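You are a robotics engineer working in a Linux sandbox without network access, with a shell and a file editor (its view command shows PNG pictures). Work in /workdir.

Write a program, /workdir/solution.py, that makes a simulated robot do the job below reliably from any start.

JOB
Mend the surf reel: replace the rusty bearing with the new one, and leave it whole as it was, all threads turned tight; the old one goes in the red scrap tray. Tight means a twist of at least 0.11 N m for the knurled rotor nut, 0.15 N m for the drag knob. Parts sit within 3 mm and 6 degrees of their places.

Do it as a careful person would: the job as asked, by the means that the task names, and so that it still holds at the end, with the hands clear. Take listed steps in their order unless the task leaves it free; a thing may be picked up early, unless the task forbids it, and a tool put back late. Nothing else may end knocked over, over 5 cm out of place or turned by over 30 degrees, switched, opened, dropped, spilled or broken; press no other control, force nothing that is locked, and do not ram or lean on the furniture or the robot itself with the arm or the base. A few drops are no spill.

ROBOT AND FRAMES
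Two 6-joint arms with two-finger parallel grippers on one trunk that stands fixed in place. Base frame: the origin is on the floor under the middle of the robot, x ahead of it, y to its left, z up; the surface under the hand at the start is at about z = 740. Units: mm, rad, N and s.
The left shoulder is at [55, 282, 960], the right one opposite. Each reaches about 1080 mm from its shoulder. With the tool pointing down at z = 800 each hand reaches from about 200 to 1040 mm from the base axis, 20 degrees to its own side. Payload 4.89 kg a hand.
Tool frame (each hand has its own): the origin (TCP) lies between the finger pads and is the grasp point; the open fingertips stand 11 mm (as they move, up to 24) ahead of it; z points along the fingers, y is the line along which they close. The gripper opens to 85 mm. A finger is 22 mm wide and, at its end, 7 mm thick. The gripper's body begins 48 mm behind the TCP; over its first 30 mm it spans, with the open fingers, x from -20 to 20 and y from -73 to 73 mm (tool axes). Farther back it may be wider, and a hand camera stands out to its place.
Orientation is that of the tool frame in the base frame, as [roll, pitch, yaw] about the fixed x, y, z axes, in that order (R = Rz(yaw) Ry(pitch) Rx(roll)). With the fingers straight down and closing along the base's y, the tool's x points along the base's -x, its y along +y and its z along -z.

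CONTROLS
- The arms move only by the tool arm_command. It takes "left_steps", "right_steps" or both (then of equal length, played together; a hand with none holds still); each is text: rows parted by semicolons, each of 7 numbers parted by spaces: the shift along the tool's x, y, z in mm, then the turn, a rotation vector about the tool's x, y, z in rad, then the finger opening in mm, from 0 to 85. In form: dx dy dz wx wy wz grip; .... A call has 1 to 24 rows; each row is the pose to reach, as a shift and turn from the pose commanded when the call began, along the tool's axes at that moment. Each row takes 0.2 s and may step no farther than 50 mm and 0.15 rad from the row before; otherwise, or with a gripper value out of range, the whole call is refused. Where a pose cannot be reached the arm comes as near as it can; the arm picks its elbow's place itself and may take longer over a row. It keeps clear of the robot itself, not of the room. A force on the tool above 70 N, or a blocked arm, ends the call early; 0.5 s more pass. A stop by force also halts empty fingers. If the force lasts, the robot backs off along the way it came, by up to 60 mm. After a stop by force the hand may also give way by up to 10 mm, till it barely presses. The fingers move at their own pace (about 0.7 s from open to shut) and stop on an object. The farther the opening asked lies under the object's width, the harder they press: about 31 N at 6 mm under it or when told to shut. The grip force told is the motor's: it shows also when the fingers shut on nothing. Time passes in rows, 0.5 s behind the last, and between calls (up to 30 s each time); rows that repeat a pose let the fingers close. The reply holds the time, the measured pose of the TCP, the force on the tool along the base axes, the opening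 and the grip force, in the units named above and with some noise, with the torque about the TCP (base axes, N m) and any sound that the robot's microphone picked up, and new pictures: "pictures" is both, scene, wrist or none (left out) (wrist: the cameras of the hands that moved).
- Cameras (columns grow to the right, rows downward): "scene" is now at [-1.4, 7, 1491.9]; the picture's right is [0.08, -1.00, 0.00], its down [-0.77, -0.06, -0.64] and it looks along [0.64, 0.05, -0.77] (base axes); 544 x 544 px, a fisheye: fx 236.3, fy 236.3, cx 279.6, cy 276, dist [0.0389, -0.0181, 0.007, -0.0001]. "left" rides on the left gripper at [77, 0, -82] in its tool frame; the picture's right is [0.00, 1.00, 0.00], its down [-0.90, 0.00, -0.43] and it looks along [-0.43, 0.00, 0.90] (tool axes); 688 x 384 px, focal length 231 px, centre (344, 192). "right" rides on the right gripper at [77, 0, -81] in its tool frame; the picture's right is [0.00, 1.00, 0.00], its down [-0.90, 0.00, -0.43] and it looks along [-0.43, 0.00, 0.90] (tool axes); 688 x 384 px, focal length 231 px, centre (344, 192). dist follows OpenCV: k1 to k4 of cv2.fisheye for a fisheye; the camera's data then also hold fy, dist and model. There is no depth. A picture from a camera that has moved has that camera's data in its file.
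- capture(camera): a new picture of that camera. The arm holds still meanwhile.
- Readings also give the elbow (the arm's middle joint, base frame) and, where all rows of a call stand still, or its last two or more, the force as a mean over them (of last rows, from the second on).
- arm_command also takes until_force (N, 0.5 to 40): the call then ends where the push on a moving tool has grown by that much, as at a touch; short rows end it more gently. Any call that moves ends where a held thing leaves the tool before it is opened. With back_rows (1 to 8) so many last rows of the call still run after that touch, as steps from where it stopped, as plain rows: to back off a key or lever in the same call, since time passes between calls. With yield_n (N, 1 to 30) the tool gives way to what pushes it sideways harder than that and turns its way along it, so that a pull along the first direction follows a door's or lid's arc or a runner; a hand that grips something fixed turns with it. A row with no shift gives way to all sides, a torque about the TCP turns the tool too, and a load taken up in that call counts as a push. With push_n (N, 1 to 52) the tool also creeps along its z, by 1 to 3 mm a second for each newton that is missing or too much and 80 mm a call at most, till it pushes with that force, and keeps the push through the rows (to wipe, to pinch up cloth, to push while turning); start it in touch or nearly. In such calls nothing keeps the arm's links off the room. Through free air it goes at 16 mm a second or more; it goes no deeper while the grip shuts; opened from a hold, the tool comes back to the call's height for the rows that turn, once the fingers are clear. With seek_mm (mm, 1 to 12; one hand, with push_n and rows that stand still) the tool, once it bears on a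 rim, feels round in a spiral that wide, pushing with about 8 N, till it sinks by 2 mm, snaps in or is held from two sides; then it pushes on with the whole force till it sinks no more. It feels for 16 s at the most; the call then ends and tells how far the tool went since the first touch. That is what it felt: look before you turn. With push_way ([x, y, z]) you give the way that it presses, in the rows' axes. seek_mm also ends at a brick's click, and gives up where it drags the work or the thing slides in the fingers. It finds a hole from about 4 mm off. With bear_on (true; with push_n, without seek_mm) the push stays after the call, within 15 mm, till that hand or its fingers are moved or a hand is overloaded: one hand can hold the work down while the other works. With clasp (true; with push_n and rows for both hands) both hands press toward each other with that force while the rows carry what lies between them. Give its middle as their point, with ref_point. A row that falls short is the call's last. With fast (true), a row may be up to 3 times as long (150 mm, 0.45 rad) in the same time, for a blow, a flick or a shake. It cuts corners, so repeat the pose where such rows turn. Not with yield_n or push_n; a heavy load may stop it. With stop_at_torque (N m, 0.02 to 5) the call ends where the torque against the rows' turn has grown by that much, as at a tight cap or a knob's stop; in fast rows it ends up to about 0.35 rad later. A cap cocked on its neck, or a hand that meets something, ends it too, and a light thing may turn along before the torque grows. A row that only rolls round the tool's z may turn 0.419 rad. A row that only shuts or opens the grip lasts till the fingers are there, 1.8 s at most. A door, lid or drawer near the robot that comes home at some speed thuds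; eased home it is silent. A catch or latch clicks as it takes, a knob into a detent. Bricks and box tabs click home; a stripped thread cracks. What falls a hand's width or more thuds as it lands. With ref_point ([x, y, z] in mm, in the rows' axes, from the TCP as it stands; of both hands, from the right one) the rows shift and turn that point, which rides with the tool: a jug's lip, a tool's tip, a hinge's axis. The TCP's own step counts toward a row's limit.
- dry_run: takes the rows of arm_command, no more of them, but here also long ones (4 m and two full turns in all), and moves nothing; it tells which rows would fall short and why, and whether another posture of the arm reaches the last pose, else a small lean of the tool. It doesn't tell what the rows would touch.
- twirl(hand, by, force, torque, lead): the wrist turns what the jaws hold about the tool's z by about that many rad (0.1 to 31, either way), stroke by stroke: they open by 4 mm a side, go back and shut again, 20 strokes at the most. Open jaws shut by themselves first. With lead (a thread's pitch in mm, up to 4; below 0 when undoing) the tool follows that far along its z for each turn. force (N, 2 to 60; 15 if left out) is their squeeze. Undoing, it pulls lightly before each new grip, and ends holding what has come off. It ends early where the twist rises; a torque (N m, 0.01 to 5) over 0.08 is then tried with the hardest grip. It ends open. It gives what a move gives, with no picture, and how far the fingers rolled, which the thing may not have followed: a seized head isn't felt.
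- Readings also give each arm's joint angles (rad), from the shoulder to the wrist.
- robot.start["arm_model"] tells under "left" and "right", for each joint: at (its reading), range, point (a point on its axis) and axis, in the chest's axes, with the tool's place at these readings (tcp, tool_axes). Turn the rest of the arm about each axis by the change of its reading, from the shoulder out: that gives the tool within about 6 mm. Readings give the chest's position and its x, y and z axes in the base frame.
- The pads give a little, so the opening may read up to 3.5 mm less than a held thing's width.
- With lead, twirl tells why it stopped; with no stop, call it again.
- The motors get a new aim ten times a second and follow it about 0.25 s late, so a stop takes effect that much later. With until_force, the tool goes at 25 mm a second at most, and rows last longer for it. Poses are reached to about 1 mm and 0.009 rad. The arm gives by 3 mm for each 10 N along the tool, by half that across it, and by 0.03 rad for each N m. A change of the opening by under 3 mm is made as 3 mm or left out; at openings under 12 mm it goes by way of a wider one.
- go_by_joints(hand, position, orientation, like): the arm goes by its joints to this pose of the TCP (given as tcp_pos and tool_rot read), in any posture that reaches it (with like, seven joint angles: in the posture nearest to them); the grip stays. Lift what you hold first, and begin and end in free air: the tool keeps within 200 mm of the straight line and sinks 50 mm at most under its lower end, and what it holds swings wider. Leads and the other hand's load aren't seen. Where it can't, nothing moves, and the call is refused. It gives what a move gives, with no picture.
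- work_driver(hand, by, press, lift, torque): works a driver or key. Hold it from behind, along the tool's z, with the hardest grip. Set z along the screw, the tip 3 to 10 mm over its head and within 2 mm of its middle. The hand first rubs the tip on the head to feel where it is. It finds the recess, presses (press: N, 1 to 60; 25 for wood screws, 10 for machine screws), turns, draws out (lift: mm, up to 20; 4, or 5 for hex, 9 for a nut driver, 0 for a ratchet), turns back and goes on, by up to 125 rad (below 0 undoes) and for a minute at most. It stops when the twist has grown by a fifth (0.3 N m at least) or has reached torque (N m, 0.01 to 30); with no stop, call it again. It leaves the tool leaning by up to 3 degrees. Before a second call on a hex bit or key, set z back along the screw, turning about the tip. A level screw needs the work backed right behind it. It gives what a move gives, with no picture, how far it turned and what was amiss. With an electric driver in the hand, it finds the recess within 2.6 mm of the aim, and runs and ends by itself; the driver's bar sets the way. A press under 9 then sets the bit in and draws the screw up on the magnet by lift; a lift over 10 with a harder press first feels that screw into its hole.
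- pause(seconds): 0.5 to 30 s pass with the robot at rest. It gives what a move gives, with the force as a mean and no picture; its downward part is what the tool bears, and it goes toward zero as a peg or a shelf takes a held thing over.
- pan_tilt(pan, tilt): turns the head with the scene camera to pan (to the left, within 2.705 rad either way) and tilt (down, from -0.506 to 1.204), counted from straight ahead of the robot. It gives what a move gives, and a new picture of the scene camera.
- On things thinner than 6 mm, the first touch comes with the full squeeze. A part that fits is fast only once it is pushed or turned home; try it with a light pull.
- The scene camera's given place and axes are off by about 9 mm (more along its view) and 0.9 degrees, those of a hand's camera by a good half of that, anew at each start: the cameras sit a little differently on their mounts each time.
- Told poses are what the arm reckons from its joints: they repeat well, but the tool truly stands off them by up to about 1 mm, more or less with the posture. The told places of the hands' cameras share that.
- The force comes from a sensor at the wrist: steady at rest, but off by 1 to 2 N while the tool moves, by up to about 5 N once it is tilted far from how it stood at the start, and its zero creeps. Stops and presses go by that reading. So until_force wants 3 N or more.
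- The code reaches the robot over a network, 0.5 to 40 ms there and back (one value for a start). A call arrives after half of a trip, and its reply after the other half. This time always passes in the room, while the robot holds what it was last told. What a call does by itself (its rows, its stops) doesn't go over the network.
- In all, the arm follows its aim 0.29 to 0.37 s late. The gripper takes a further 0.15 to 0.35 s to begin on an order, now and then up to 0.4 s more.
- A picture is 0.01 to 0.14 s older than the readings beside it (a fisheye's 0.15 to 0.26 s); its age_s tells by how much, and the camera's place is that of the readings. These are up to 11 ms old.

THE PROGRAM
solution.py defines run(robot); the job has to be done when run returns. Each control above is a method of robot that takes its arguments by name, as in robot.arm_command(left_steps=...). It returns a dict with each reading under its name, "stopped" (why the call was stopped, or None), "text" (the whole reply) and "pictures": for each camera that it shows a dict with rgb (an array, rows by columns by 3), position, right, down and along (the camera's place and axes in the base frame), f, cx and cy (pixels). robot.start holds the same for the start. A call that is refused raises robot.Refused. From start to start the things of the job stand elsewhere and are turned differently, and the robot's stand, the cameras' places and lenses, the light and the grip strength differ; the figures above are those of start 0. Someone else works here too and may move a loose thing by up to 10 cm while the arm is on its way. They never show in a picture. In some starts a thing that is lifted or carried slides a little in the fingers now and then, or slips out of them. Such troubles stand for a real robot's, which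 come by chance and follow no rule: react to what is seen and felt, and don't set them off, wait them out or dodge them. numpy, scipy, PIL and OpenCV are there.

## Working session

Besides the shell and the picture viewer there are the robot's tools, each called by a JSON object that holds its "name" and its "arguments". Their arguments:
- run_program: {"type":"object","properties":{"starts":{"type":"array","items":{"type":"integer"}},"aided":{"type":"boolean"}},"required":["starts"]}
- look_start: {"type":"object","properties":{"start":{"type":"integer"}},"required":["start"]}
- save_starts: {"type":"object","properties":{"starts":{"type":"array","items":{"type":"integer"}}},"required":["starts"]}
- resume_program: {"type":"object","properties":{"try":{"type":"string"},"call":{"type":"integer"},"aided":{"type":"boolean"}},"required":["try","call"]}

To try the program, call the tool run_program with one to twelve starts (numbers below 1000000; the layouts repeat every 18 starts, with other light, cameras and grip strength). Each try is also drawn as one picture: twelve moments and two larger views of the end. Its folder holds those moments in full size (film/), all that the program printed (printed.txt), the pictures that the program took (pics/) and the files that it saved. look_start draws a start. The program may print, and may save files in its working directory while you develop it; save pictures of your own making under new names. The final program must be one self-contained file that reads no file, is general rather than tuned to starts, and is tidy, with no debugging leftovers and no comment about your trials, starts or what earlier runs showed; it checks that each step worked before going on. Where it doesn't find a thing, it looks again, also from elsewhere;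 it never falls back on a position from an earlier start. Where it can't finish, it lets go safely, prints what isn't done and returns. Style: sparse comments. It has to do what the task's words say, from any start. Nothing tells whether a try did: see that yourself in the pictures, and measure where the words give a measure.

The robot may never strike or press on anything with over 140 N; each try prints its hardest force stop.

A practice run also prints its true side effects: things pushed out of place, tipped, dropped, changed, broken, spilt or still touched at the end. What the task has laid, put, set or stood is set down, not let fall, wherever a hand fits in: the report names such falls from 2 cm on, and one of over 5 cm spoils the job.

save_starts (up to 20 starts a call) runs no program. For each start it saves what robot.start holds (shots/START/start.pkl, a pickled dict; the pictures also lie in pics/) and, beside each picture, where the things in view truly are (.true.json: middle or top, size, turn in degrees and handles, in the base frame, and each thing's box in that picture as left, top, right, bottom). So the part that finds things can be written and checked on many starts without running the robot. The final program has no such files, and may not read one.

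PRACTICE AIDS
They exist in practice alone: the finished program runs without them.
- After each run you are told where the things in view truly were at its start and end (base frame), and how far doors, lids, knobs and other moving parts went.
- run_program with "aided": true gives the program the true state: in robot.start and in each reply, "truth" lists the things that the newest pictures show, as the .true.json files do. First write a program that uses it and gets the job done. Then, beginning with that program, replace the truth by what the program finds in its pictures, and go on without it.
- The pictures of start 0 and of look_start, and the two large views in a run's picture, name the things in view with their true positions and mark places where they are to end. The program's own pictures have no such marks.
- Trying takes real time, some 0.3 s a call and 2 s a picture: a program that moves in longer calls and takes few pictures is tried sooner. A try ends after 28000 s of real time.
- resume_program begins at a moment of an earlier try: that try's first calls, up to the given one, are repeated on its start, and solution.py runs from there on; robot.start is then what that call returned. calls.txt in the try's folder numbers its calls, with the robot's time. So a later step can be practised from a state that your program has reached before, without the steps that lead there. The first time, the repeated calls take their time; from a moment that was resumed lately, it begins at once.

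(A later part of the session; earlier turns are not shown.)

{"name": "run_program", "arguments": {"starts": [1,2,3,4,5,6,7,8,9,11,14,15], "aided": true}}

```text
start 1: the program ran to its end; ended at 88 s after 72 calls; force stops 0; side effects: none; picture: runs/014_start1/film.png
truly, at the start (base frame, mm): new bearing middle [516.0, -63.0, 744.0], turned -121.0 degrees; rotor middle [600.0, -100.0, 866.0], turned -90.0 degrees; reel spool middle [592.0, -100.0, 879.0], turned -90.0 degrees; drag knob middle [592.0, -100.0, 913.0], turned -90.0 degrees; red scrap tray top [546.0, 137.0, 744.0], turned 74.0 degrees; scrap tray middle [546.0, 137.0, 752.0], turned 74.0 degrees
truly, at the end (base frame, mm): new bearing middle [512.0, -251.0, 744.0], turned -121.0 degrees; rotor middle [600.0, -100.0, 866.0], turned -90.0 degrees; reel spool middle [592.0, -100.0, 879.0], turned -90.0 degrees; drag knob middle [592.0, -100.0, 913.0], turned -90.0 degrees; red scrap tray top [546.0, 137.0, 744.0], turned 74.0 degrees; leaflet middle [802.0, 24.0, 883.0], turned -87.0 degrees
above 26.6 [   1.2    0.6 -116.3] -121.0 0 w 60.4 tray [0. 0. 0.]  []
near 28.3 [  1.1   0.3 -41.6] -121.0 0 w 45.2 tray [0. 0. 0.]  []
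at 29.7 [  1.2   0.3 -21.6] -121.0 0 w 45.2 tray [0. 0. 0.]  []
grip 31.3 [  1.2  -0.7 -20.6] -121.0 0 w 28.1 tray [0. 0. 0.]  []
carry 32.4 [  0.7  -0.6 -20.9] -121.0 0 w 28.1 tray [0. 0. 0.]  []
carry 34.0 [  1.   -0.6 -21.5] -121.0 0 w 28.1 tray [0. 0. 0.]  []
carry 35.5 [  0.3  -0.8 -21. ] -121.0 0 w 28.1 tray [0. 0. 0.]  []
carry 37.3 [  0.6  -0.3 -20.8] -121.0 0 w 28.1 tray [0. 0. 0.]  []
carry 38.9 [  0.4  -0.6 -21. ] -121.0 0 w 28.1 tray [0. 0. 0.]  []
down 41.4 [  0.7  -0.5 -20.3] -121.0 0 w 28.1 tray [0. 0. 0.] stopped in row 5 (right hand): the force on the tool changed by as much as was asked; the commanded pose now lies on the row's line, as far along as the tool got []
above 47.8 [  -0.7   -0.4 -116.2] -121.0 0 w 60.0 tray [0. 0. 0.]  []
near 49.5 [  0.   -0.5 -41.2] -121.0 0 w 44.8 tray [0. 0. 0.]  []
at 50.9 [  0.1  -0.3 -21.5] -121.0 0 w 44.8 tray [0. 0. 0.]  []
grip 52.4 [  0.   -0.2 -20.6] -121.0 0 w 28.1 tray [0. 0. 0.]  []
carry 53.4 [ -0.1  -1.2 -21.2] -121.0 0 w 28.1 tray [0. 0. 0.]  []
carry 55.1 [ -0.3  -0.9 -21.3] -121.0 0 w 28.1 tray [0. 0. 0.]  []
carry 56.9 [ -0.3  -0.7 -21.1] -121.0 0 w 28.1 tray [0. 0. 0.]  []
carry 58.7 [ -0.7  -1.2 -20.8] -121.0 0 w 28.1 tray [0. 0. 0.]  []
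carry 60.4 [ -0.1  -0.5 -20.6] -121.0 0 w 28.1 tray [0. 0. 0.]  []
down 62.9 [ -0.3  -0.6 -20.2] -121.0 0 w 28.1 tray [0. 0. 0.] stopped in row 6 (right hand): the force on the tool changed by as much as was asked; the commanded pose now lies on the row's line, as far along as the tool got []
above 69.5 [ 1.000e-01 -1.000e-01 -1.161e+02] -121.0 0 w 60.0 tray [0. 0. 0.]  []
near 70.6 [  0.4  -0.1 -41.3] -121.0 0 w 44.8 tray [0. 0. 0.]  []
at 72.0 [  0.2  -0.3 -21.3] -121.0 0 w 44.8 tray [0. 0. 0.]  []
grip 73.6 [  0.2  -1.3 -20.3] -121.0 0 w 28.1 tray [0. 0. 0.]  []
carry 74.7 [  0.   -1.  -20.7] -121.0 0 w 28.1 tray [0. 0. 0.]  []
carry 76.3 [  0.3  -0.9 -21.4] -121.0 0 w 28.1 tray [0. 0. 0.]  []
carry 78.2 [  0.9  -1.1 -21.2] -121.0 0 w 28.1 tray [0. 0. 0.]  []
carry 80.0 [  0.1  -0.7 -21.3] -121.0 0 w 28.1 tray [0. 0. 0.]  []
carry 81.7 [  0.   -1.  -21.1] -121.0 0 w 28.1 tray [0. 0. 0.]  []
down 84.2 [ -0.2  -0.9 -20.2] -121.0 0 w 28.1 tray [0. 0. 0.] stopped in row 6 (right hand): the force on the tool changed by as much as was asked; the commanded pose now lies on the row's line, as far along as the tool got []

start 2: the program ran to its end; ended at 88 s after 72 calls; force stops 0; side effects: none; picture: runs/014_start2/film.png
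truly, at the start (base frame, mm): new bearing middle [554.0, 133.0, 744.0], turned 131.0 degrees; rotor middle [600.0, -150.0, 866.0], turned -90.0 degrees; reel spool middle [592.0, -150.0, 879.0], turned -90.0 degrees; drag knob middle [592.0, -150.0, 913.0], turned -90.0 degrees; red scrap tray top [625.0, -20.0, 744.0], turned 20.0 degrees
truly, at the end (base frame, mm): new bearing middle [512.0, -301.0, 744.0], turned 133.0 degrees; rotor middle [600.0, -150.0, 866.0], turned -90.0 degrees; reel spool middle [592.0, -150.0, 879.0], turned -90.0 degrees; drag knob middle [592.0, -150.0, 913.0], turned -90.0 degrees; red scrap tray top [625.0, -20.0, 744.0], turned 20.0 degrees; scrap tray middle [625.0, -20.0, 752.0], turned 20.0 degrees; leaflet middle [806.0, -35.0, 883.0], turned -86.0 degrees
above 27.7 [   0.2   -0.4 -116.9] 131.0 0 w 60.5 tray [0. 0. 0.]  []
near 29.3 [ -0.2  -0.5 -41.4] 131.0 0 w 45.1 tray [0. 0. 0.]  []
at 30.7 [  0.2  -0.6 -22.3] 131.0 0 w 45.1 tray [0. 0. 0.]  []
grip 32.3 [  0.2  -0.6 -21.4] 132.0 0 w 27.1 tray [0. 0. 0.]  []
carry 33.4 [  0.   -0.5 -22. ] 132.0 0 w 27.1 tray [0. 0. 0.]  []
carry 35.0 [  0.1  -0.4 -21.9] 132.0 0 w 27.1 tray [0. 0. 0.]  []
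carry 37.4 [ -0.3  -1.  -21.4] 132.0 0 w 27.1 tray [0. 0. 0.]  []
carry 39.2 [ -0.3  -0.5 -21.6] 132.0 0 w 27.1 tray [0. 0. 0.]  []
carry 40.8 [ -0.7  -0.4 -22.4] 132.0 0 w 27.1 tray [0. 0. 0.]  []
down 43.2 [ -0.9  -0.4 -21.3] 132.0 0 w 27.1 tray [0. 0. 0.] stopped in row 5 (right hand): the force on the tool changed by as much as was asked; the commanded pose now lies on the row's line, as far along as the tool got []
above 49.4 [   0.4   -0.5 -115.8] 132.0 0 w 60.5 tray [0. 0. 0.]  []
near 50.5 [ -0.5  -0.2 -41.2] 132.0 0 w 45.6 tray [0. 0. 0.]  []
at 51.9 [  0.   -0.3 -21.7] 132.0 0 w 45.1 tray [0. 0. 0.]  []
grip 53.5 [  0.   -0.3 -20.8] 132.0 0 w 27.1 tray [0. 0. 0.]  []
carry 54.6 [  0.2  -0.1 -20.8] 132.0 0 w 27.1 tray [0. 0. 0.]  []
carry 56.2 [  0.6  -0.1 -21.1] 132.0 0 w 27.1 tray [0. 0. 0.]  []
carry 58.0 [  0.   -0.1 -21.3] 132.0 0 w 27.1 tray [0. 0. 0.]  []
carry 59.8 [  0.5  -0.2 -20.7] 132.0 0 w 27.1 tray [0. 0. 0.]  []
carry 61.4 [ -0.3  -1.  -21.4] 132.0 0 w 27.1 tray [0. 0. 0.]  []
down 63.8 [  0.8  -0.1 -20.8] 132.0 0 w 27.1 tray [0. 0. 0.] stopped in row 5 (right hand): the force on the tool changed by as much as was asked; the commanded pose now lies on the row's line, as far along as the tool got []
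above 70.0 [   0.4    0.  -115.5] 132.0 0 w 60.5 tray [0. 0. 0.]  []
near 71.1 [  0.8  -0.1 -41. ] 132.0 0 w 45.1 tray [0. 0. 0.]  []
at 72.5 [  0.6  -0.1 -21.3] 132.0 0 w 45.1 tray [0. 0. 0.]  []
grip 74.6 [  0.6  -0.1 -20.2] 132.0 0 w 27.1 tray [0. 0. 0.]  []
carry 75.7 [  0.2  -0.9 -20.8] 132.0 0 w 27.1 tray [0. 0. 0.]  []
carry 77.3 [  0.1  -0.3 -21.1] 132.0 0 w 27.1 tray [0. 0. 0.]  []
carry 79.1 [  0.1  -1.  -21. ] 132.0 0 w 27.1 tray [0. 0. 0.]  []
carry 80.9 [ -0.2  -0.3 -20.5] 132.0 0 w 27.1 tray [0. 0. 0.]  []
carry 82.5 [ -0.2  -0.6 -21.2] 133.0 0 w 27.1 tray [0. 0. 0.]  []
down 85.0 [  0.1  -0.6 -20.2] 133.0 0 w 27.1 tray [0. 0. 0.] stopped in row 6 (right hand): the force on the tool changed by as much as was asked; the commanded pose now lies on the row's line, as far along as the tool got []

start 3: the program ran to its end; ended at 83 s after 67 calls; force stops 0; side effects: none; picture: runs/014_start3/film.png
truly, at the start (base frame, mm): new bearing middle [698.0, 196.0, 744.0], turned -127.0 degrees; rotor middle [700.0, -100.0, 866.0], turned -90.0 degrees; reel spool middle [692.0, -100.0, 879.0], turned -90.0 degrees; drag knob middle [692.0, -100.0, 913.0], turned -90.0 degrees; red scrap tray top [687.0, 86.0, 744.0], turned 150.0 degrees; locking peg middle [505.0, 508.0, 750.0], turned 0.0 degrees; locking peg middle [605.0, 508.0, 750.0], turned 0.0 degrees; scrap tray middle [687.0, 86.0, 752.0], turned 150.0 degrees; wing nut middle [420.0, 508.0, 750.0], turned 0.0 degrees
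truly, at the end (base frame, mm): new bearing middle [612.0, -249.0, 744.0], turned -134.0 degrees; rotor middle [700.0, -100.0, 866.0], turned -90.0 degrees; reel spool middle [692.0, -100.0, 879.0], turned -90.0 degrees; drag knob middle [692.0, -100.0, 913.0], turned -90.0 degrees; red scrap tray top [687.0, 86.0, 744.0], turned 150.0 degrees; leaflet middle [916.0, 5.0, 883.0], turned -90.0 degrees; scrap tray middle [687.0, 86.0, 752.0], turned 150.0 degrees
above 28.7 [   0.7    7.1 -115.4] -127.0 0 w 60.4 tray [0. 0. 0.]  []
near 30.5 [  0.5   6.9 -40.5] -127.0 0 w 45.2 tray [0. 0. 0.]  []
at 31.9 [  0.4   6.9 -21.4] -127.0 0 w 45.2 tray [0. 0. 0.]  []
grip 33.4 [ -0.6  -0.1 -20.6] -130.0 0 w 27.6 tray [0. 0. 0.]  []
carry 34.5 [  0.1  -0.3 -21. ] -130.0 1 w 27.6 tray [0. 0. 0.]  []
carry 36.2 [  0.1   0.4 -20.5] -130.0 1 w 27.6 tray [0. 0. 0.]  []
carry 38.7 [  0.3   0.1 -20.9] -130.0 1 w 27.6 tray [0. 0. 0.]  []
carry 40.6 [  0.2   0.1 -20.5] -130.0 1 w 27.6 tray [0. 0. 0.]  []
carry 42.3 [ -0.1   0.  -20.2] -130.0 1 w 27.6 tray [0. 0. 0.]  []
down 44.7 [  0.1  -0.1 -20.5] -130.0 0 w 27.6 tray [0. 0. 0.] stopped in row 5 (right hand): the force on the tool changed by as much as was asked; the commanded pose now lies on the row's line, as far along as the tool got []
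above 51.4 [   0.6   -0.2 -116.1] -131.0 0 w 60.4 tray [0. 0. 0.]  []
near 53.2 [  0.1   0.  -41.1] -131.0 0 w 45.6 tray [0. 0. 0.]  []
at 54.6 [  0.   0. -22.] -131.0 0 w 45.6 tray [0. 0. 0.]  []
grip 56.1 [  0.1  -0.1 -20.2] -131.0 0 w 27.6 tray [0. 0. 0.]  []
carry 57.2 [ -0.6   0.  -20.4] -131.0 0 w 27.6 tray [0. 0. 0.]  []
carry 58.3 [  -4.6    1.9 -147. ] -133.0 0 w 17.6 tray [0. 0. 0.] stopped in row 3 (right hand): the held thing left the tool; the commanded pose is now the measured one []
 axes: [[1.0, 0.0, -0.0001], [0.0, 1.0, 0.0], [0.0001, 0.0, 1.0]]
head pan, tilt: [0.086, 0.778]
stopped in row 3 (right hand): the held thing left the tool; the commanded pose is now the measured one
above 64.5 [   0.2    0.3 -116.2] -133.0 0 w 60.4 tray [0. 0. 0.]  []
near 65.7 [  0.2   0.4 -41.1] -133.0 0 w 45.6 tray [0. 0. 0.]  []
at 67.1 [  0.3   0.6 -21.9] -133.0 0 w 45.6 tray [0. 0. 0.]  []
grip 68.8 [  0.3   0.6 -20.9] -134.0 0 w 27.2 tray [0. 0. 0.]  []
carry 69.9 [  0.    0.6 -21. ] -134.0 0 w 27.2 tray [0. 0. 0.]  []
carry 71.6 [  0.6  -0.1 -21. ] -134.0 0 w 27.2 tray [0. 0. 0.]  []
carry 73.5 [ -0.1  -0.3 -20.9] -134.0 0 w 27.2 tray [0. 0. 0.]  []
carry 75.4 [  0.3  -0.3 -21.6] -134.0 0 w 27.2 tray [0. 0. 0.]  []
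carry 77.1 [  0.2  -0.1 -21. ] -134.0 0 w 27.2 tray [0. 0. 0.]  []
down 79.6 [  0.1   0.8 -20.8] -134.0 0 w 27.2 tray [0. 0. 0.] stopped in row 5 (right hand): the force on the tool changed by as much as was asked; the commanded pose now lies on the row's line, as far along as the tool got []

start 4: the program ran to its end; ended at 52 s after 45 calls; force stops 3, the hardest at 107 N; side effects: none; picture: runs/014_start4/film.png
truly, at the start (base frame, mm): new bearing middle [648.0, -294.0, 744.0], turned -57.0 degrees; rotor middle [650.0, -200.0, 866.0], turned -90.0 degrees; reel spool middle [642.0, -200.0, 879.0], turned -90.0 degrees; drag knob middle [642.0, -200.0, 913.0], turned -90.0 degrees; red scrap tray top [670.0, -44.0, 744.0], turned -31.0 degrees
truly, at the end (base frame, mm): new bearing middle [648.0, -294.0, 744.0], turned -57.0 degrees; rotor middle [650.0, -199.0, 866.0], turned -90.0 degrees; reel spool middle [642.0, -200.0, 879.0], turned -90.0 degrees; drag knob middle [642.0, -200.0, 913.0], turned -90.0 degrees; red scrap tray top [670.0, -44.0, 744.0], turned -31.0 degrees; leaflet middle [865.0, -113.0, 883.0], turned -92.0 degrees; scrap tray middle [670.0, -44.0, 752.0], turned -31.0 degrees
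above 28.4 [  -0.4    0.5 -120.1] -57.0 0 w 60.7 tray [0. 0. 0.]  []
near 29.4 [  -4.5   -1.4 -110.8] -57.0 0 w 54.8 tray [0. 0. 0.] stopped in row 2 (right hand): the force on the tool passed its limit at 107 N (the readings are from after the stop); the commanded pose is now the measured one []
at 32.1 [ -2.9   0.  -70. ] -57.0 0 w 44.9 tray [0. 0. 0.] stopped in row 2 (right hand): the force on the tool changed by as much as was asked; the commanded pose now lies on the row's line, as far along as the tool got []
grip 33.6 [ -3.3  -0.7 -70.9] -57.0 0 w 17.6 tray [0. 0. 0.]  []
above 38.0 [  -1.4   -0.4 -121.2] -57.0 0 w 60.5 tray [0. 0. 0.]  []
near 39.0 [-4.800e+00 -1.000e-01 -1.109e+02] -57.0 0 w 56.8 tray [0. 0. 0.] stopped in row 2 (right hand): the force on the tool passed its limit at 96 N (the readings are from after the stop); the commanded pose is now the measured one []
at 41.2 [ -4.2   0.3 -85.1] -57.0 0 w 45.5 tray [0. 0. 0.] stopped in row 2 (right hand): the force on the tool changed by as much as was asked; the commanded pose now lies on the row's line, as far along as the tool got []
grip 42.7 [ -4.2   0.2 -85.1] -57.0 0 w 18.5 tray [0. 0. 0.]  []
above 47.0 [  -0.3    0.  -121.2] -57.0 0 w 60.1 tray [0. 0. 0.]  []
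near 48.1 [  -4.4   -1.2 -112.3] -57.0 0 w 45.5 tray [0. 0. 0.] stopped in row 2 (right hand): the force on the tool passed its limit at 85 N (the readings are from after the stop); the commanded pose is now the measured one []
at 48.8 [  -4.7   -0.5 -113.1] -57.0 0 w 45.1 tray [0. 0. 0.] stopped in row 1 (right hand): the force on the tool changed by as much as was asked; the commanded pose now lies on the row's line, as far along as the tool got []
grip 50.1 [  -4.    -0.5 -112.8] -57.0 0 w 18.5 tray [0. 0. 0.]  []

start 5: the program ran to its end; ended at 89 s after 72 calls; force stops 0; side effects: none; picture: runs/014_start5/film.png
truly, at the start (base frame, mm): new bearing middle [503.0, 33.0, 744.0], turned -65.0 degrees; rotor middle [650.0, -100.0, 866.0], turned -90.0 degrees; reel spool middle [642.0, -100.0, 879.0], turned -90.0 degrees; drag knob middle [642.0, -100.0, 913.0], turned -90.0 degrees; red scrap tray top [688.0, 44.0, 744.0], turned 120.0 degrees; scrap tray middle [688.0, 44.0, 752.0], turned 120.0 degrees
truly, at the end (base frame, mm): new bearing middle [562.0, -250.0, 744.0], turned -65.0 degrees; rotor middle [650.0, -100.0, 866.0], turned -90.0 degrees; reel spool middle [642.0, -100.0, 879.0], turned -90.0 degrees; drag knob middle [642.0, -100.0, 913.0], turned -90.0 degrees; red scrap tray top [688.0, 44.0, 744.0], turned 120.0 degrees; scrap tray middle [688.0, 44.0, 752.0], turned 120.0 degrees; leaflet middle [870.0, -9.0, 883.0], turned -91.0 degrees
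above 27.9 [   0.2    0.  -115.7] -65.0 0 w 60.3 tray [0. 0. 0.]  []
near 29.0 [  0.3  -0.3 -41. ] -65.0 0 w 45.1 tray [0. 0. 0.]  []
at 30.4 [  0.1  -0.1 -21.7] -65.0 0 w 45.1 tray [0. 0. 0.]  []
grip 32.1 [  0.1  -0.1 -20.7] -65.0 0 w 28.1 tray [0. 0. 0.]  []
carry 33.2 [ -0.8   0.2 -21.5] -65.0 0 w 28.1 tray [0. 0. 0.]  []
carry 34.9 [  0.2   0.2 -21.3] -65.0 0 w 28.1 tray [0. 0. 0.]  []
carry 36.7 [  0.1   0.  -21.3] -65.0 0 w 28.1 tray [0. 0. 0.]  []
carry 38.6 [  0.    0.5 -21.1] -65.0 0 w 28.1 tray [0. 0. 0.]  []
carry 40.2 [ -0.4   0.5 -20.9] -65.0 0 w 28.1 tray [0. 0. 0.]  []
down 42.8 [ -0.3   0.4 -20.8] -65.0 0 w 28.1 tray [0. 0. 0.] stopped in row 6 (right hand): the force on the tool changed by as much as was asked; the commanded pose now lies on the row's line, as far along as the tool got []
above 49.4 [ 1.000e-01 -2.000e-01 -1.165e+02] -65.0 0 w 59.6 tray [0. 0. 0.]  []
near 50.4 [  0.7  -0.3 -41.3] -65.0 0 w 44.8 tray [0. 0. 0.]  []
at 51.9 [  0.3  -0.1 -21.7] -65.0 0 w 44.8 tray [0. 0. 0.]  []
grip 53.5 [  0.3  -0.1 -20.7] -65.0 0 w 28.1 tray [0. 0. 0.]  []
carry 54.6 [  0.6  -0.2 -21.1] -65.0 0 w 28.1 tray [0. 0. 0.]  []
carry 56.3 [  0.4  -0.3 -21.2] -65.0 0 w 28.1 tray [0. 0. 0.]  []
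carry 58.1 [  0.2  -0.3 -21.7] -65.0 0 w 28.1 tray [0. 0. 0.]  []
carry 60.0 [  0.2  -0.2 -21.7] -65.0 0 w 28.1 tray [0. 0. 0.]  []
carry 61.7 [  0.5  -0.1 -22. ] -65.0 0 w 28.1 tray [0. 0. 0.]  []
down 64.2 [ -0.1  -0.2 -20.9] -65.0 0 w 28.1 tray [0. 0. 0.] stopped in row 6 (right hand): the force on the tool changed by as much as was asked; the commanded pose now lies on the row's line, as far along as the tool got []
above 70.7 [   0.4   -0.3 -115.7] -65.0 0 w 59.6 tray [0. 0. 0.]  []
near 71.8 [  0.9  -0.3 -41. ] -65.0 0 w 44.8 tray [0. 0. 0.]  []
at 73.2 [  0.8  -0.4 -21.8] -65.0 0 w 44.8 tray [0. 0. 0.]  []
grip 74.9 [  0.7  -0.3 -20.5] -65.0 0 w 27.8 tray [0. 0. 0.]  []
carry 76.0 [  0.9  -0.3 -21. ] -65.0 0 w 27.8 tray [0. 0. 0.]  []
carry 77.7 [  0.9  -0.4 -21.2] -65.0 0 w 27.8 tray [0. 0. 0.]  []
carry 79.5 [  1.5   0.  -20.7] -65.0 0 w 27.8 tray [0. 0. 0.]  []
carry 81.4 [  1.2   0.  -21.4] -65.0 0 w 27.8 tray [0. 0. 0.]  []
carry 83.0 [  1.4  -0.2 -20.8] -65.0 0 w 27.8 tray [0. 0. 0.]  []
down 85.6 [  0.6  -0.4 -20.5] -65.0 0 w 27.8 tray [0. 0. 0.] stopped in row 6 (right hand): the force on the tool changed by as much as was asked; the commanded pose now lies on the row's line, as far along as the tool got []

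start 6: the program ran to its end; ended at 91 s after 72 calls; force stops 0; side effects: none; picture: runs/014_start6/film.png
truly, at the start (base frame, mm): new bearing middle [478.0, -41.0, 744.0], turned -110.0 degrees; rotor middle [600.0, -100.0, 866.0], turned -90.0 degrees; reel spool middle [592.0, -100.0, 879.0], turned -90.0 degrees; drag knob middle [592.0, -100.0, 913.0], turned -90.0 degrees; red scrap tray top [487.0, 102.0, 744.0], turned -60.0 degrees
truly, at the end (base frame, mm): new bearing middle [512.0, -250.0, 744.0], turned -106.0 degrees; rotor middle [600.0, -100.0, 866.0], turned -90.0 degrees; reel spool middle [592.0, -100.0, 879.0], turned -90.0 degrees; drag knob middle [592.0, -100.0, 913.0], turned -90.0 degrees; red scrap tray top [487.0, 102.0, 744.0], turned -60.0 degrees; leaflet middle [819.0, -13.0, 883.0], turned -89.0 degrees; scrap tray middle [487.0, 102.0, 752.0], turned -60.0 degrees
above 27.3 [   0.     0.  -115.7] -110.0 0 w 60.5 tray [0. 0. 0.]  []
near 29.1 [  0.4  -0.1 -40.4] -110.0 0 w 45.3 tray [0. 0. 0.]  []
at 30.6 [  0.    0.  -21.3] -110.0 0 w 45.3 tray [0. 0. 0.]  []
grip 32.1 [  0.    0.  -20.3] -109.0 0 w 27.6 tray [0. 0. 0.]  []
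carry 33.2 [ -0.3  -0.2 -20.1] -109.0 0 w 27.6 tray [0. 0. 0.]  []
carry 34.9 [  0.3   0.  -20.8] -109.0 0 w 27.6 tray [0. 0. 0.]  []
carry 36.6 [  0.2   0.1 -21.2] -109.0 0 w 27.6 tray [0. 0. 0.]  []
carry 38.5 [ -0.2   0.3 -20.4] -109.0 0 w 27.6 tray [0. 0. 0.]  []
carry 40.1 [ -0.1   0.  -20.7] -109.0 0 w 27.6 tray [0. 0. 0.]  []
down 42.8 [  0.3   0.1 -20.1] -109.0 0 w 27.6 tray [0. 0. 0.] stopped in row 6 (right hand): the force on the tool changed by as much as was asked; the commanded pose now lies on the row's line, as far along as the tool got []
above 49.6 [   0.2   -0.2 -115.8] -109.0 0 w 60.5 tray [0. 0. 0.]  []
near 50.8 [ -0.7  -0.3 -41.2] -109.0 0 w 45.3 tray [0. 0. 0.]  []
at 52.2 [ -0.3  -0.1 -21.7] -109.0 0 w 45.3 tray [0. 0. 0.]  []
grip 54.6 [ -0.3  -0.1 -20.7] -109.0 0 w 27.1 tray [0. 0. 0.]  []
carry 55.7 [ -1.3  -0.2 -20.9] -109.0 0 w 27.1 tray [0. 0. 0.]  []
carry 57.4 [ -1.3   0.1 -21. ] -109.0 0 w 27.1 tray [0. 0. 0.]  []
carry 59.3 [ -1.2  -0.2 -19.1] -107.0 0 w 27.1 tray [0. 0. 0.]  []
carry 61.2 [ -0.4  -0.3 -19.2] -107.0 0 w 27.1 tray [0. 0. 0.]  []
carry 62.9 [ -0.3  -0.3 -16.6] -106.0 0 w 26.9 tray [0. 0. 0.]  []
down 65.7 [ -1.   -0.2 -16.5] -106.0 0 w 26.9 tray [0. 0. 0.] stopped in row 6 (right hand): the force on the tool changed by as much as was asked; the commanded pose now lies on the row's line, as far along as the tool got []
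above 72.3 [ 5.000e-01 -1.000e-01 -1.164e+02] -106.0 0 w 60.0 tray [0. 0. 0.]  []
near 73.5 [  0.3   0.  -41.6] -106.0 0 w 44.9 tray [0. 0. 0.]  []
at 74.9 [  0.2   0.2 -21.7] -106.0 0 w 44.9 tray [0. 0. 0.]  []
grip 76.6 [  0.2   0.2 -20.6] -106.0 0 w 27.1 tray [0. 0. 0.]  []
carry 77.8 [  1.    0.  -21.8] -106.0 0 w 27.1 tray [0. 0. 0.]  []
carry 79.4 [  1.1   0.2 -21.3] -106.0 0 w 27.1 tray [0. 0. 0.]  []
carry 81.3 [  0.8  -0.6 -21.3] -106.0 0 w 27.1 tray [0. 0. 0.]  []
carry 83.2 [  0.8  -0.7 -20.9] -106.0 0 w 27.1 tray [0. 0. 0.]  []
carry 84.9 [  0.5   0.2 -21.4] -106.0 0 w 27.1 tray [0. 0. 0.]  []
down 87.5 [  0.1   0.3 -20.6] -106.0 0 w 27.1 tray [0. 0. 0.] stopped in row 6 (right hand): the force on the tool changed by as much as was asked; the commanded pose now lies on the row's line, as far along as the tool got []

start 7: the program ran to its end; ended at 74 s after 63 calls; force stops 0; side effects: none; picture: runs/014_start7/film.png
truly, at the start (base frame, mm): new bearing middle [519.0, 97.0, 744.0], turned 99.0 degrees; rotor middle [600.0, -100.0, 866.0], turned -90.0 degrees; reel spool middle [592.0, -100.0, 879.0], turned -90.0 degrees; drag knob middle [592.0, -100.0, 913.0], turned -90.0 degrees; red scrap tray top [640.0, 41.0, 744.0], turned 93.0 degrees
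truly, at the end (base frame, mm): new bearing middle [513.0, -250.0, 744.0], turned 96.0 degrees; rotor middle [600.0, -100.0, 866.0], turned -90.0 degrees; reel spool middle [592.0, -100.0, 879.0], turned -90.0 degrees; drag knob middle [592.0, -100.0, 913.0], turned -90.0 degrees; red scrap tray top [640.0, 41.0, 744.0], turned 93.0 degrees; scrap tray middle [640.0, 41.0, 752.0], turned 93.0 degrees; leaflet middle [818.0, 5.0, 883.0], turned -89.0 degrees
above 26.7 [ 1.000e-01  4.000e-01 -1.159e+02] 99.0 0 w 60.5 tray [0. 0. 0.]  []
near 28.3 [-46.2  25.5 -41.1] 96.0 0 w 45.1 tray [0. 0. 0.]  []
at 29.7 [-46.2  25.5 -21.6] 96.0 0 w 45.1 tray [0. 0. 0.]  []
grip 31.3 [-46.1  25.5 -21.6] 96.0 0 w 18.2 tray [0. 0. 0.]  []
above 35.8 [   0.     0.2 -115.7] 96.0 0 w 60.8 tray [0. 0. 0.]  []
near 36.8 [  0.4   0.3 -41.4] 96.0 0 w 44.8 tray [0. 0. 0.]  []
at 38.1 [  0.3   0.5 -22. ] 96.0 0 w 44.8 tray [0. 0. 0.]  []
grip 39.7 [  0.3   0.6 -21. ] 96.0 0 w 27.5 tray [0. 0. 0.]  []
carry 40.8 [ -0.2   0.5 -21.8] 96.0 0 w 27.5 tray [0. 0. 0.]  []
carry 42.4 [  0.3   0.4 -21.4] 96.0 0 w 27.5 tray [0. 0. 0.]  []
carry 44.6 [  1.    0.5 -21.1] 96.0 0 w 27.5 tray [0. 0. 0.]  []
carry 46.4 [  0.    0.5 -21.9] 96.0 0 w 27.5 tray [0. 0. 0.]  []
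carry 48.0 [  0.8   0.4 -21.9] 96.0 0 w 27.5 tray [0. 0. 0.]  []
down 50.4 [  0.1   0.5 -21. ] 96.0 0 w 27.5 tray [0. 0. 0.] stopped in row 5 (right hand): the force on the tool changed by as much as was asked; the commanded pose now lies on the row's line, as far along as the tool got []
above 56.6 [  -0.3    0.  -116.1] 96.0 0 w 60.8 tray [0. 0. 0.]  []
near 57.6 [  0.3  -0.3 -41. ] 96.0 0 w 44.8 tray [0. 0. 0.]  []
at 59.0 [ -0.1  -0.1 -21.5] 96.0 0 w 44.8 tray [0. 0. 0.]  []
grip 60.4 [ -0.1  -0.1 -20.5] 96.0 0 w 27.5 tray [0. 0. 0.]  []
carry 61.4 [  0.9   0.1 -21.2] 96.0 0 w 27.5 tray [0. 0. 0.]  []
carry 63.0 [  0.3   0.1 -21.6] 96.0 0 w 27.5 tray [0. 0. 0.]  []
carry 64.8 [  0.4  -0.2 -21.1] 96.0 0 w 27.5 tray [0. 0. 0.]  []
carry 66.6 [  0.4   0.6 -21. ] 96.0 0 w 27.5 tray [0. 0. 0.]  []
carry 68.2 [  0.9   0.6 -20.8] 96.0 0 w 27.5 tray [0. 0. 0.]  []
down 70.6 [  0.7   0.2 -20.7] 96.0 0 w 27.5 tray [0. 0. 0.] stopped in row 5 (right hand): the force on the tool changed by as much as was asked; the commanded pose now lies on the row's line, as far along as the tool got []

start 8: the program ran to its end; ended at 86 s after 72 calls; force stops 0; side effects: none; picture: runs/014_start8/film.png
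truly, at the start (base frame, mm): new bearing middle [514.0, 61.0, 744.0], turned -104.0 degrees; rotor middle [600.0, 0.0, 866.0], turned -90.0 degrees; reel spool middle [592.0, 0.0, 879.0], turned -90.0 degrees; drag knob middle [592.0, 0.0, 913.0], turned -90.0 degrees; red scrap tray top [611.0, 202.0, 744.0], turned 175.0 degrees
truly, at the end (base frame, mm): new bearing middle [512.0, -150.0, 744.0], turned -105.0 degrees; rotor middle [600.0, 0.0, 866.0], turned -90.0 degrees; reel spool middle [592.0, 0.0, 879.0], turned -90.0 degrees; drag knob middle [592.0, 0.0, 913.0], turned -90.0 degrees; red scrap tray top [611.0, 202.0, 744.0], turned 175.0 degrees; leaflet middle [814.0, 91.0, 883.0], turned -92.0 degrees; scrap tray middle [611.0, 202.0, 752.0], turned 175.0 degrees
above 26.0 [   0.3    0.2 -116.3] -104.0 0 w 60.5 tray [0. 0. 0.]  []
near 27.0 [  0.6   0.3 -40.6] -104.0 0 w 45.4 tray [0. 0. 0.]  []
at 28.4 [  0.1   0.  -21.3] -104.0 0 w 45.4 tray [0. 0. 0.]  []
grip 30.6 [  0.1   0.1 -20.3] -104.0 0 w 27.4 tray [0. 0. 0.]  []
carry 31.7 [  0.3   0.3 -20.5] -104.0 0 w 27.4 tray [0. 0. 0.]  []
carry 33.3 [  0.2   0.2 -21.2] -104.0 0 w 27.4 tray [0. 0. 0.]  []
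carry 34.7 [  0.2   0.3 -21.2] -104.0 0 w 27.4 tray [0. 0. 0.]  []
carry 36.5 [  0.2   0.5 -20.8] -104.0 0 w 27.4 tray [0. 0. 0.]  []
carry 38.2 [  0.2   0.4 -20.9] -104.0 0 w 27.4 tray [0. 0. 0.]  []
down 40.6 [ -0.1   0.5 -20.3] -104.0 0 w 27.4 tray [0. 0. 0.] stopped in row 6 (right hand): the force on the tool changed by as much as was asked; the commanded pose now lies on the row's line, as far along as the tool got []
above 47.2 [ 1.000e-01  1.000e-01 -1.156e+02] -104.0 0 w 60.1 tray [0. 0. 0.]  []
near 48.2 [ -0.3   0.2 -40.7] -104.0 0 w 45.4 tray [0. 0. 0.]  []
at 49.6 [  0.2   0.3 -21.6] -104.0 0 w 45.4 tray [0. 0. 0.]  []
grip 51.2 [  0.2   0.3 -20.6] -104.0 0 w 27.4 tray [0. 0. 0.]  []
carry 52.2 [  0.3   0.  -20.9] -104.0 0 w 27.4 tray [0. 0. 0.]  []
carry 53.9 [  0.8   0.  -21.1] -104.0 0 w 27.4 tray [0. 0. 0.]  []
carry 55.7 [  0.5   0.4 -21.2] -104.0 0 w 27.4 tray [0. 0. 0.]  []
carry 57.5 [  0.6   0.3 -20.9] -104.0 0 w 27.4 tray [0. 0. 0.]  []
carry 59.1 [  0.5   0.3 -20.9] -104.0 0 w 27.4 tray [0. 0. 0.]  []
down 61.5 [  1.1   0.1 -20.6] -104.0 0 w 27.4 tray [0. 0. 0.] stopped in row 5 (right hand): the force on the tool changed by as much as was asked; the commanded pose now lies on the row's line, as far along as the tool got []
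above 68.3 [   0.4    0.4 -115.8] -104.0 0 w 60.1 tray [0. 0. 0.]  []
near 69.3 [  0.    0.5 -40.8] -104.0 0 w 45.4 tray [0. 0. 0.]  []
at 70.7 [ -0.1  -0.3 -21.8] -104.0 0 w 45.4 tray [0. 0. 0.]  []
grip 72.3 [ -0.1  -0.3 -20.8] -105.0 0 w 27.4 tray [0. 0. 0.]  []
carry 73.3 [  0.1   0.  -21.1] -105.0 0 w 27.4 tray [0. 0. 0.]  []
carry 75.0 [ -0.8   0.1 -21.1] -105.0 0 w 27.4 tray [0. 0. 0.]  []
carry 76.8 [ -0.5   0.5 -21.4] -105.0 0 w 27.4 tray [0. 0. 0.]  []
carry 78.6 [  0.    0.2 -21.6] -105.0 0 w 27.4 tray [0. 0. 0.]  []
carry 80.2 [ -0.3  -0.2 -20.8] -105.0 0 w 27.4 tray [0. 0. 0.]  []
down 82.7 [ -0.3  -0.5 -20.6] -105.0 0 w 27.4 tray [0. 0. 0.] stopped in row 5 (right hand): the force on the tool changed by as much as was asked; the commanded pose now lies on the row's line, as far along as the tool got []

start 9: the program ran to its end; ended at 49 s after 45 calls; force stops 1, the hardest at 70 N; side effects: none; picture: runs/014_start9/film.png
truly, at the start (base frame, mm): new bearing middle [538.0, 54.0, 744.0], turned 146.0 degrees; rotor middle [600.0, -50.0, 866.0], turned -90.0 degrees; reel spool middle [592.0, -50.0, 879.0], turned -90.0 degrees; drag knob middle [592.0, -50.0, 913.0], turned -90.0 degrees; red scrap tray top [622.0, 190.0, 744.0], turned -90.0 degrees; scrap tray middle [622.0, 190.0, 752.0], turned -90.0 degrees; leaflet middle [821.0, 29.0, 883.0], turned -89.0 degrees
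truly, at the end (base frame, mm): new bearing middle [538.0, 54.0, 744.0], turned 146.0 degrees; rotor middle [600.0, -50.0, 866.0], turned -90.0 degrees; reel spool middle [592.0, -50.0, 879.0], turned -90.0 degrees; drag knob middle [592.0, -50.0, 913.0], turned -90.0 degrees; red scrap tray top [622.0, 190.0, 744.0], turned -90.0 degrees; scrap tray middle [622.0, 190.0, 752.0], turned -90.0 degrees; leaflet middle [821.0, 29.0, 883.0], turned -89.0 degrees
above 26.5 [ 0.000e+00 -1.000e-01 -1.155e+02] 146.0 0 w 60.4 tray [0. 0. 0.]  []
near 27.5 [  2.2  -0.2 -43.6] 146.0 0 w 46.0 tray [0. 0. 0.]  []
at 28.5 [  2.7  -0.9 -40.5] 146.0 0 w 45.6 tray [0. 0. 0.] stopped in row 1 (right hand): the force on the tool changed by as much as was asked; the commanded pose now lies on the row's line, as far along as the tool got []
grip 29.9 [  0.    0.7 -41.6] 146.0 0 w 17.6 tray [0. 0. 0.]  []
above 34.2 [  -2.5    1.8 -117.3] 146.0 0 w 60.0 tray [0. 0. 0.]  []
near 35.8 [ -2.4   1.  -43.4] 146.0 0 w 46.4 tray [0. 0. 0.]  []
at 37.0 [ -1.9  -1.2 -36.5] 146.0 0 w 45.6 tray [0. 0. 0.] stopped in row 1 (right hand): the force on the tool changed by as much as was asked; the commanded pose now lies on the row's line, as far along as the tool got []
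grip 38.6 [ -2.4   0.9 -37.6] 146.0 0 w 17.6 tray [0. 0. 0.]  []
above 42.9 [  -0.9    2.4 -117.3] 146.0 0 w 60.0 tray [0. 0. 0.]  []
near 44.2 [ -0.8   0.5 -49.9] 146.0 0 w 45.2 tray [0. 0. 0.] stopped in row 2 (right hand): the force on the tool passed its limit at 70 N (the readings are from after the stop); the commanded pose is now the measured one []
at 45.2 [ -0.6   0.2 -49.5] 146.0 0 w 44.8 tray [0. 0. 0.] stopped in row 1 (right hand): the force on the tool changed by as much as was asked; the commanded pose now lies on the row's line, as far along as the tool got []
grip 46.9 [ -1.6   1.5 -49.7] 146.0 0 w 18.0 tray [0. 0. 0.]  []

start 11: the program ran to its end; ended at 79 s after 67 calls; force stops 0; side effects: none; picture: runs/014_start11/film.png
truly, at the start (base frame, mm): new bearing middle [734.0, -36.0, 744.0], turned 158.0 degrees; rotor middle [700.0, -200.0, 866.0], turned -90.0 degrees; reel spool middle [692.0, -200.0, 879.0], turned -90.0 degrees; drag knob middle [692.0, -200.0, 913.0], turned -90.0 degrees; red scrap tray top [616.0, -44.0, 744.0], turned 61.0 degrees
truly, at the end (base frame, mm): new bearing middle [611.0, -347.0, 744.0], turned 165.0 degrees; rotor middle [700.0, -200.0, 866.0], turned -90.0 degrees; reel spool middle [692.0, -200.0, 879.0], turned -90.0 degrees; drag knob middle [692.0, -200.0, 913.0], turned -90.0 degrees; red scrap tray top [616.0, -44.0, 744.0], turned 61.0 degrees; scrap tray middle [616.0, -44.0, 752.0], turned 61.0 degrees; leaflet middle [919.0, -92.0, 883.0], turned -92.0 degrees
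above 28.0 [   0.3    1.  -115. ] 158.0 0 w 60.4 tray [0. 0. 0.]  []
near 29.1 [  0.2   0.6 -40. ] 158.0 0 w 45.1 tray [0. 0. 0.]  []
at 30.5 [ -0.1   0.8 -20.6] 158.0 0 w 45.1 tray [0. 0. 0.]  []
grip 31.9 [  0.8  -0.2 -19.7] 158.0 0 w 27.6 tray [0. 0. 0.]  []
carry 33.0 [  0.5  -0.2 -20.1] 158.0 0 w 27.6 tray [0. 0. 0.]  []
carry 34.6 [  0.   -0.3 -20.4] 158.0 0 w 27.6 tray [0. 0. 0.]  []
carry 36.5 [  0.5  -0.3 -20. ] 158.0 0 w 27.6 tray [0. 0. 0.]  []
carry 38.3 [  0.3  -0.1 -19.9] 158.0 0 w 27.6 tray [0. 0. 0.]  []
carry 40.0 [  0.8   0.  -20.8] 158.0 0 w 27.6 tray [0. 0. 0.]  []
down 42.5 [  0.9  -0.2 -19.6] 158.0 0 w 27.6 tray [0. 0. 0.] stopped in row 6 (right hand): the force on the tool changed by as much as was asked; the commanded pose now lies on the row's line, as far along as the tool got []
above 49.1 [   0.3    0.  -116.1] 158.0 0 w 60.4 tray [0. 0. 0.]  []
near 50.2 [  0.1   0.6 -41. ] 158.0 0 w 45.6 tray [0. 0. 0.]  []
at 51.6 [  0.3   0.9 -21.2] 158.0 0 w 45.6 tray [0. 0. 0.]  []
grip 53.3 [  0.3  -0.1 -20.3] 159.0 0 w 27.6 tray [0. 0. 0.]  []
carry 54.3 [ -0.6   0.6 -20.9] 159.0 0 w 27.6 tray [0. 0. 0.]  []
carry 56.0 [ -0.4   0.3 -20.5] 159.0 0 w 27.6 tray [0. 0. 0.]  []
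carry 58.0 [ -0.2   0.  -20.8] 159.0 0 w 27.6 tray [0. 0. 0.]  []
carry 59.8 [ -0.3   0.6 -20.6] 159.0 0 w 27.6 tray [0. 0. 0.]  []
carry 61.5 [ -0.6   0.3 -21. ] 159.0 0 w 27.6 tray [0. 0. 0.]  []
down 63.9 [  0.2   0.2 -20.2] 159.0 0 w 27.6 tray [0. 0. 0.] stopped in row 5 (right hand): the force on the tool changed by as much as was asked; the commanded pose now lies on the row's line, as far along as the tool got []
above 70.5 [   0.2    0.3 -116.3] 159.0 0 w 60.4 tray [0. 0. 0.]  []
near 71.6 [ -0.4   0.3 -41.6] 159.0 0 w 45.6 tray [0. 0. 0.]  []
at 73.0 [  0.    0.1 -21.3] 159.0 0 w 45.6 tray [0. 0. 0.]  []
grip 74.5 [  0.1   0.1 -20.4] 159.0 0 w 27.6 tray [0. 0. 0.]  []
carry 75.6 [ -0.2   0.4 -21.2] 159.0 0 w 27.6 tray [0. 0. 0.]  []
carry 76.9 [  -0.9    3.2 -216.4] 165.0 0 w 18.4 tray [0. 0. 0.] stopped in row 5 (right hand): the held thing left the tool; the commanded pose is now the measured one [('heard', 'thud')]
0.0001], [0.0, 1.0, 0.0001], [0.0001, -0.0001, 1.0]]
head pan, tilt: [-0.195, 0.759]
heard: thud
stopped in row 5 (right hand): the held thing left the tool; the commanded pose is now the measured one

start 14: the program ran to its end; ended at 90 s after 72 calls; force stops 0; side effects: none; picture: runs/014_start14/film.png
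truly, at the start (base frame, mm): new bearing middle [693.0, -109.0, 744.0], turned 87.0 degrees; rotor middle [650.0, -200.0, 866.0], turned -90.0 degrees; reel spool middle [642.0, -200.0, 879.0], turned -90.0 degrees; drag knob middle [642.0, -200.0, 913.0], turned -90.0 degrees; red scrap tray top [650.0, -7.0, 744.0], turned -36.0 degrees; scrap tray middle [650.0, -7.0, 752.0], turned -36.0 degrees
truly, at the end (base frame, mm): new bearing middle [562.0, -350.0, 744.0], turned 87.0 degrees; rotor middle [650.0, -200.0, 866.0], turned -90.0 degrees; reel spool middle [642.0, -200.0, 879.0], turned -90.0 degrees; drag knob middle [642.0, -200.0, 913.0], turned -90.0 degrees; red scrap tray top [650.0, -7.0, 744.0], turned -36.0 degrees; leaflet middle [865.0, -104.0, 883.0], turned -92.0 degrees; scrap tray middle [650.0, -7.0, 752.0], turned -36.0 degrees
above 27.9 [-1.000e-01  5.000e-01 -1.159e+02] 87.0 0 w 60.5 tray [0. 0. 0.]  []
near 29.6 [  0.2   0.7 -40.8] 87.0 0 w 45.1 tray [0. 0. 0.]  []
at 31.0 [  0.    0.2 -21.9] 87.0 0 w 45.1 tray [0. 0. 0.]  []
grip 32.7 [  0.    0.2 -20.9] 87.0 0 w 28.0 tray [0. 0. 0.]  []
carry 33.8 [ -0.3   0.6 -21.1] 87.0 0 w 28.0 tray [0. 0. 0.]  []
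carry 35.4 [ -0.2   0.6 -21.2] 87.0 0 w 28.0 tray [0. 0. 0.]  []
carry 36.9 [ -0.2   0.6 -21. ] 87.0 0 w 28.0 tray [0. 0. 0.]  []
carry 38.7 [  0.4   1.  -21.5] 87.0 0 w 28.0 tray [0. 0. 0.]  []
carry 40.3 [  0.2   0.9 -21.9] 87.0 0 w 28.0 tray [0. 0. 0.]  []
down 42.8 [  0.3   0.6 -21.1] 87.0 0 w 28.0 tray [0. 0. 0.] stopped in row 5 (right hand): the force on the tool changed by as much as was asked; the commanded pose now lies on the row's line, as far along as the tool got []
above 49.2 [   0.2    0.5 -116. ] 87.0 0 w 59.5 tray [0. 0. 0.]  []
near 50.9 [  0.    0.6 -41. ] 87.0 0 w 44.8 tray [0. 0. 0.]  []
at 52.3 [ -0.2   0.7 -21.4] 87.0 0 w 44.8 tray [0. 0. 0.]  []
grip 53.9 [ -0.2   0.7 -20.5] 87.0 0 w 28.0 tray [0. 0. 0.]  []
carry 55.0 [ -0.1   0.9 -21.1] 87.0 0 w 28.0 tray [0. 0. 0.]  []
carry 56.6 [ -0.3   0.5 -21.4] 87.0 0 w 28.0 tray [0. 0. 0.]  []
carry 58.5 [ -1.    0.8 -21.2] 87.0 0 w 28.0 tray [0. 0. 0.]  []
carry 60.3 [ -0.2   1.  -21. ] 87.0 0 w 28.0 tray [0. 0. 0.]  []
carry 62.0 [ -0.2   0.8 -20.7] 87.0 0 w 28.0 tray [0. 0. 0.]  []
down 64.5 [ -0.3   0.6 -20.3] 87.0 0 w 28.0 tray [0. 0. 0.] stopped in row 6 (right hand): the force on the tool changed by as much as was asked; the commanded pose now lies on the row's line, as far along as the tool got []
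above 71.0 [   0.     0.  -116.1] 87.0 0 w 59.5 tray [0. 0. 0.]  []
near 72.6 [  0.3   0.  -41.2] 87.0 0 w 44.8 tray [0. 0. 0.]  []
at 74.1 [  0.1   0.1 -22.1] 87.0 0 w 44.8 tray [0. 0. 0.]  []
grip 75.7 [  0.1   0.1 -21.1] 87.0 0 w 28.0 tray [0. 0. 0.]  []
carry 76.8 [  0.6   0.  -20.6] 87.0 0 w 28.0 tray [0. 0. 0.]  []
carry 78.4 [ -0.1   0.  -21.1] 87.0 0 w 28.0 tray [0. 0. 0.]  []
carry 80.2 [  0.2   1.  -20.7] 87.0 0 w 28.0 tray [0. 0. 0.]  []
carry 82.1 [  0.2   0.  -21.1] 87.0 0 w 28.0 tray [0. 0. 0.]  []
carry 83.7 [  0.2   0.8 -20.7] 87.0 0 w 28.0 tray [0. 0. 0.]  []
down 86.3 [  0.1  -0.2 -20.7] 87.0 0 w 28.0 tray [0. 0. 0.] stopped in row 6 (right hand): the force on the tool changed by as much as was asked; the commanded pose now lies on the row's line, as far along as the tool got []

start 15: the program ran to its end; ended at 48 s after 45 calls; force stops 3, the hardest at 96 N; side effects: none; picture: runs/014_start15/film.png
truly, at the start (base frame, mm): new bearing middle [654.0, -140.0, 744.0], turned 147.0 degrees; rotor middle [650.0, -50.0, 866.0], turned -90.0 degrees; reel spool middle [642.0, -50.0, 879.0], turned -90.0 degrees; drag knob middle [642.0, -50.0, 913.0], turned -90.0 degrees; red scrap tray top [584.0, 196.0, 744.0], turned -49.0 degrees; scrap tray middle [584.0, 196.0, 752.0], turned -49.0 degrees
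truly, at the end (base frame, mm): new bearing middle [654.0, -140.0, 744.0], turned 147.0 degrees; rotor middle [650.0, -49.0, 866.0], turned -86.0 degrees; reel spool middle [642.0, -49.0, 879.0], turned -89.0 degrees; drag knob middle [642.0, -50.0, 913.0], turned -89.0 degrees; red scrap tray top [584.0, 196.0, 744.0], turned -49.0 degrees; leaflet middle [869.0, 11.0, 883.0], turned -90.0 degrees; scrap tray middle [584.0, 196.0, 752.0], turned -49.0 degrees
above 27.6 [  -1.8   -0.7 -122.8] 147.0 0 w 61.2 tray [0. 0. 0.]  []
near 28.6 [  -5.9   -2.  -116.8] 147.0 0 w 49.3 tray [0. 0. 0.] stopped in row 2 (right hand): the force on the tool passed its limit at 96 N (the readings are from after the stop); the commanded pose is now the measured one []
at 29.6 [  -6.1   -5.  -118.3] 147.0 0 w 46.1 tray [0. 0. 0.] stopped in row 1 (right hand): the force on the tool changed by as much as was asked; the commanded pose now lies on the row's line, as far along as the tool got []
grip 31.1 [  -5.8   -4.6 -117.5] 147.0 0 w 18.0 tray [0. 0. 0.]  []
above 35.3 [  -1.3    0.5 -122.5] 147.0 0 w 60.9 tray [0. 0. 0.]  []
near 36.3 [  -4.9   -1.3 -117.6] 147.0 0 w 52.8 tray [0. 0. 0.] stopped in row 2 (right hand): the force on the tool passed its limit at 87 N (the readings are from after the stop); the commanded pose is now the measured one []
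at 37.5 [  -5.7   -1.7 -117.3] 147.0 0 w 45.2 tray [0. 0. 0.] stopped in row 1 (right hand): the force on the tool changed by as much as was asked; the commanded pose now lies on the row's line, as far along as the tool got []
grip 38.9 [  -5.    -3.4 -117.8] 147.0 0 w 18.0 tray [0. 0. 0.]  []
above 43.1 [  -1.3   -0.6 -123.4] 147.0 0 w 60.0 tray [0. 0. 0.]  []
near 44.1 [  -4.3   -1.4 -117.1] 147.0 0 w 52.8 tray [0. 0. 0.] stopped in row 2 (right hand): the force on the tool passed its limit at 94 N (the readings are from after the stop); the commanded pose is now the measured one []
at 45.1 [  -4.4   -2.4 -118.2] 147.0 0 w 44.7 tray [0. 0. 0.] stopped in row 1 (right hand): the force on the tool changed by as much as was asked; the commanded pose now lies on the row's line, as far along as the tool got []
grip 46.6 [  -3.5   -3.5 -117.9] 147.0 0 w 18.0 tray [0. 0. 0.]  []
```

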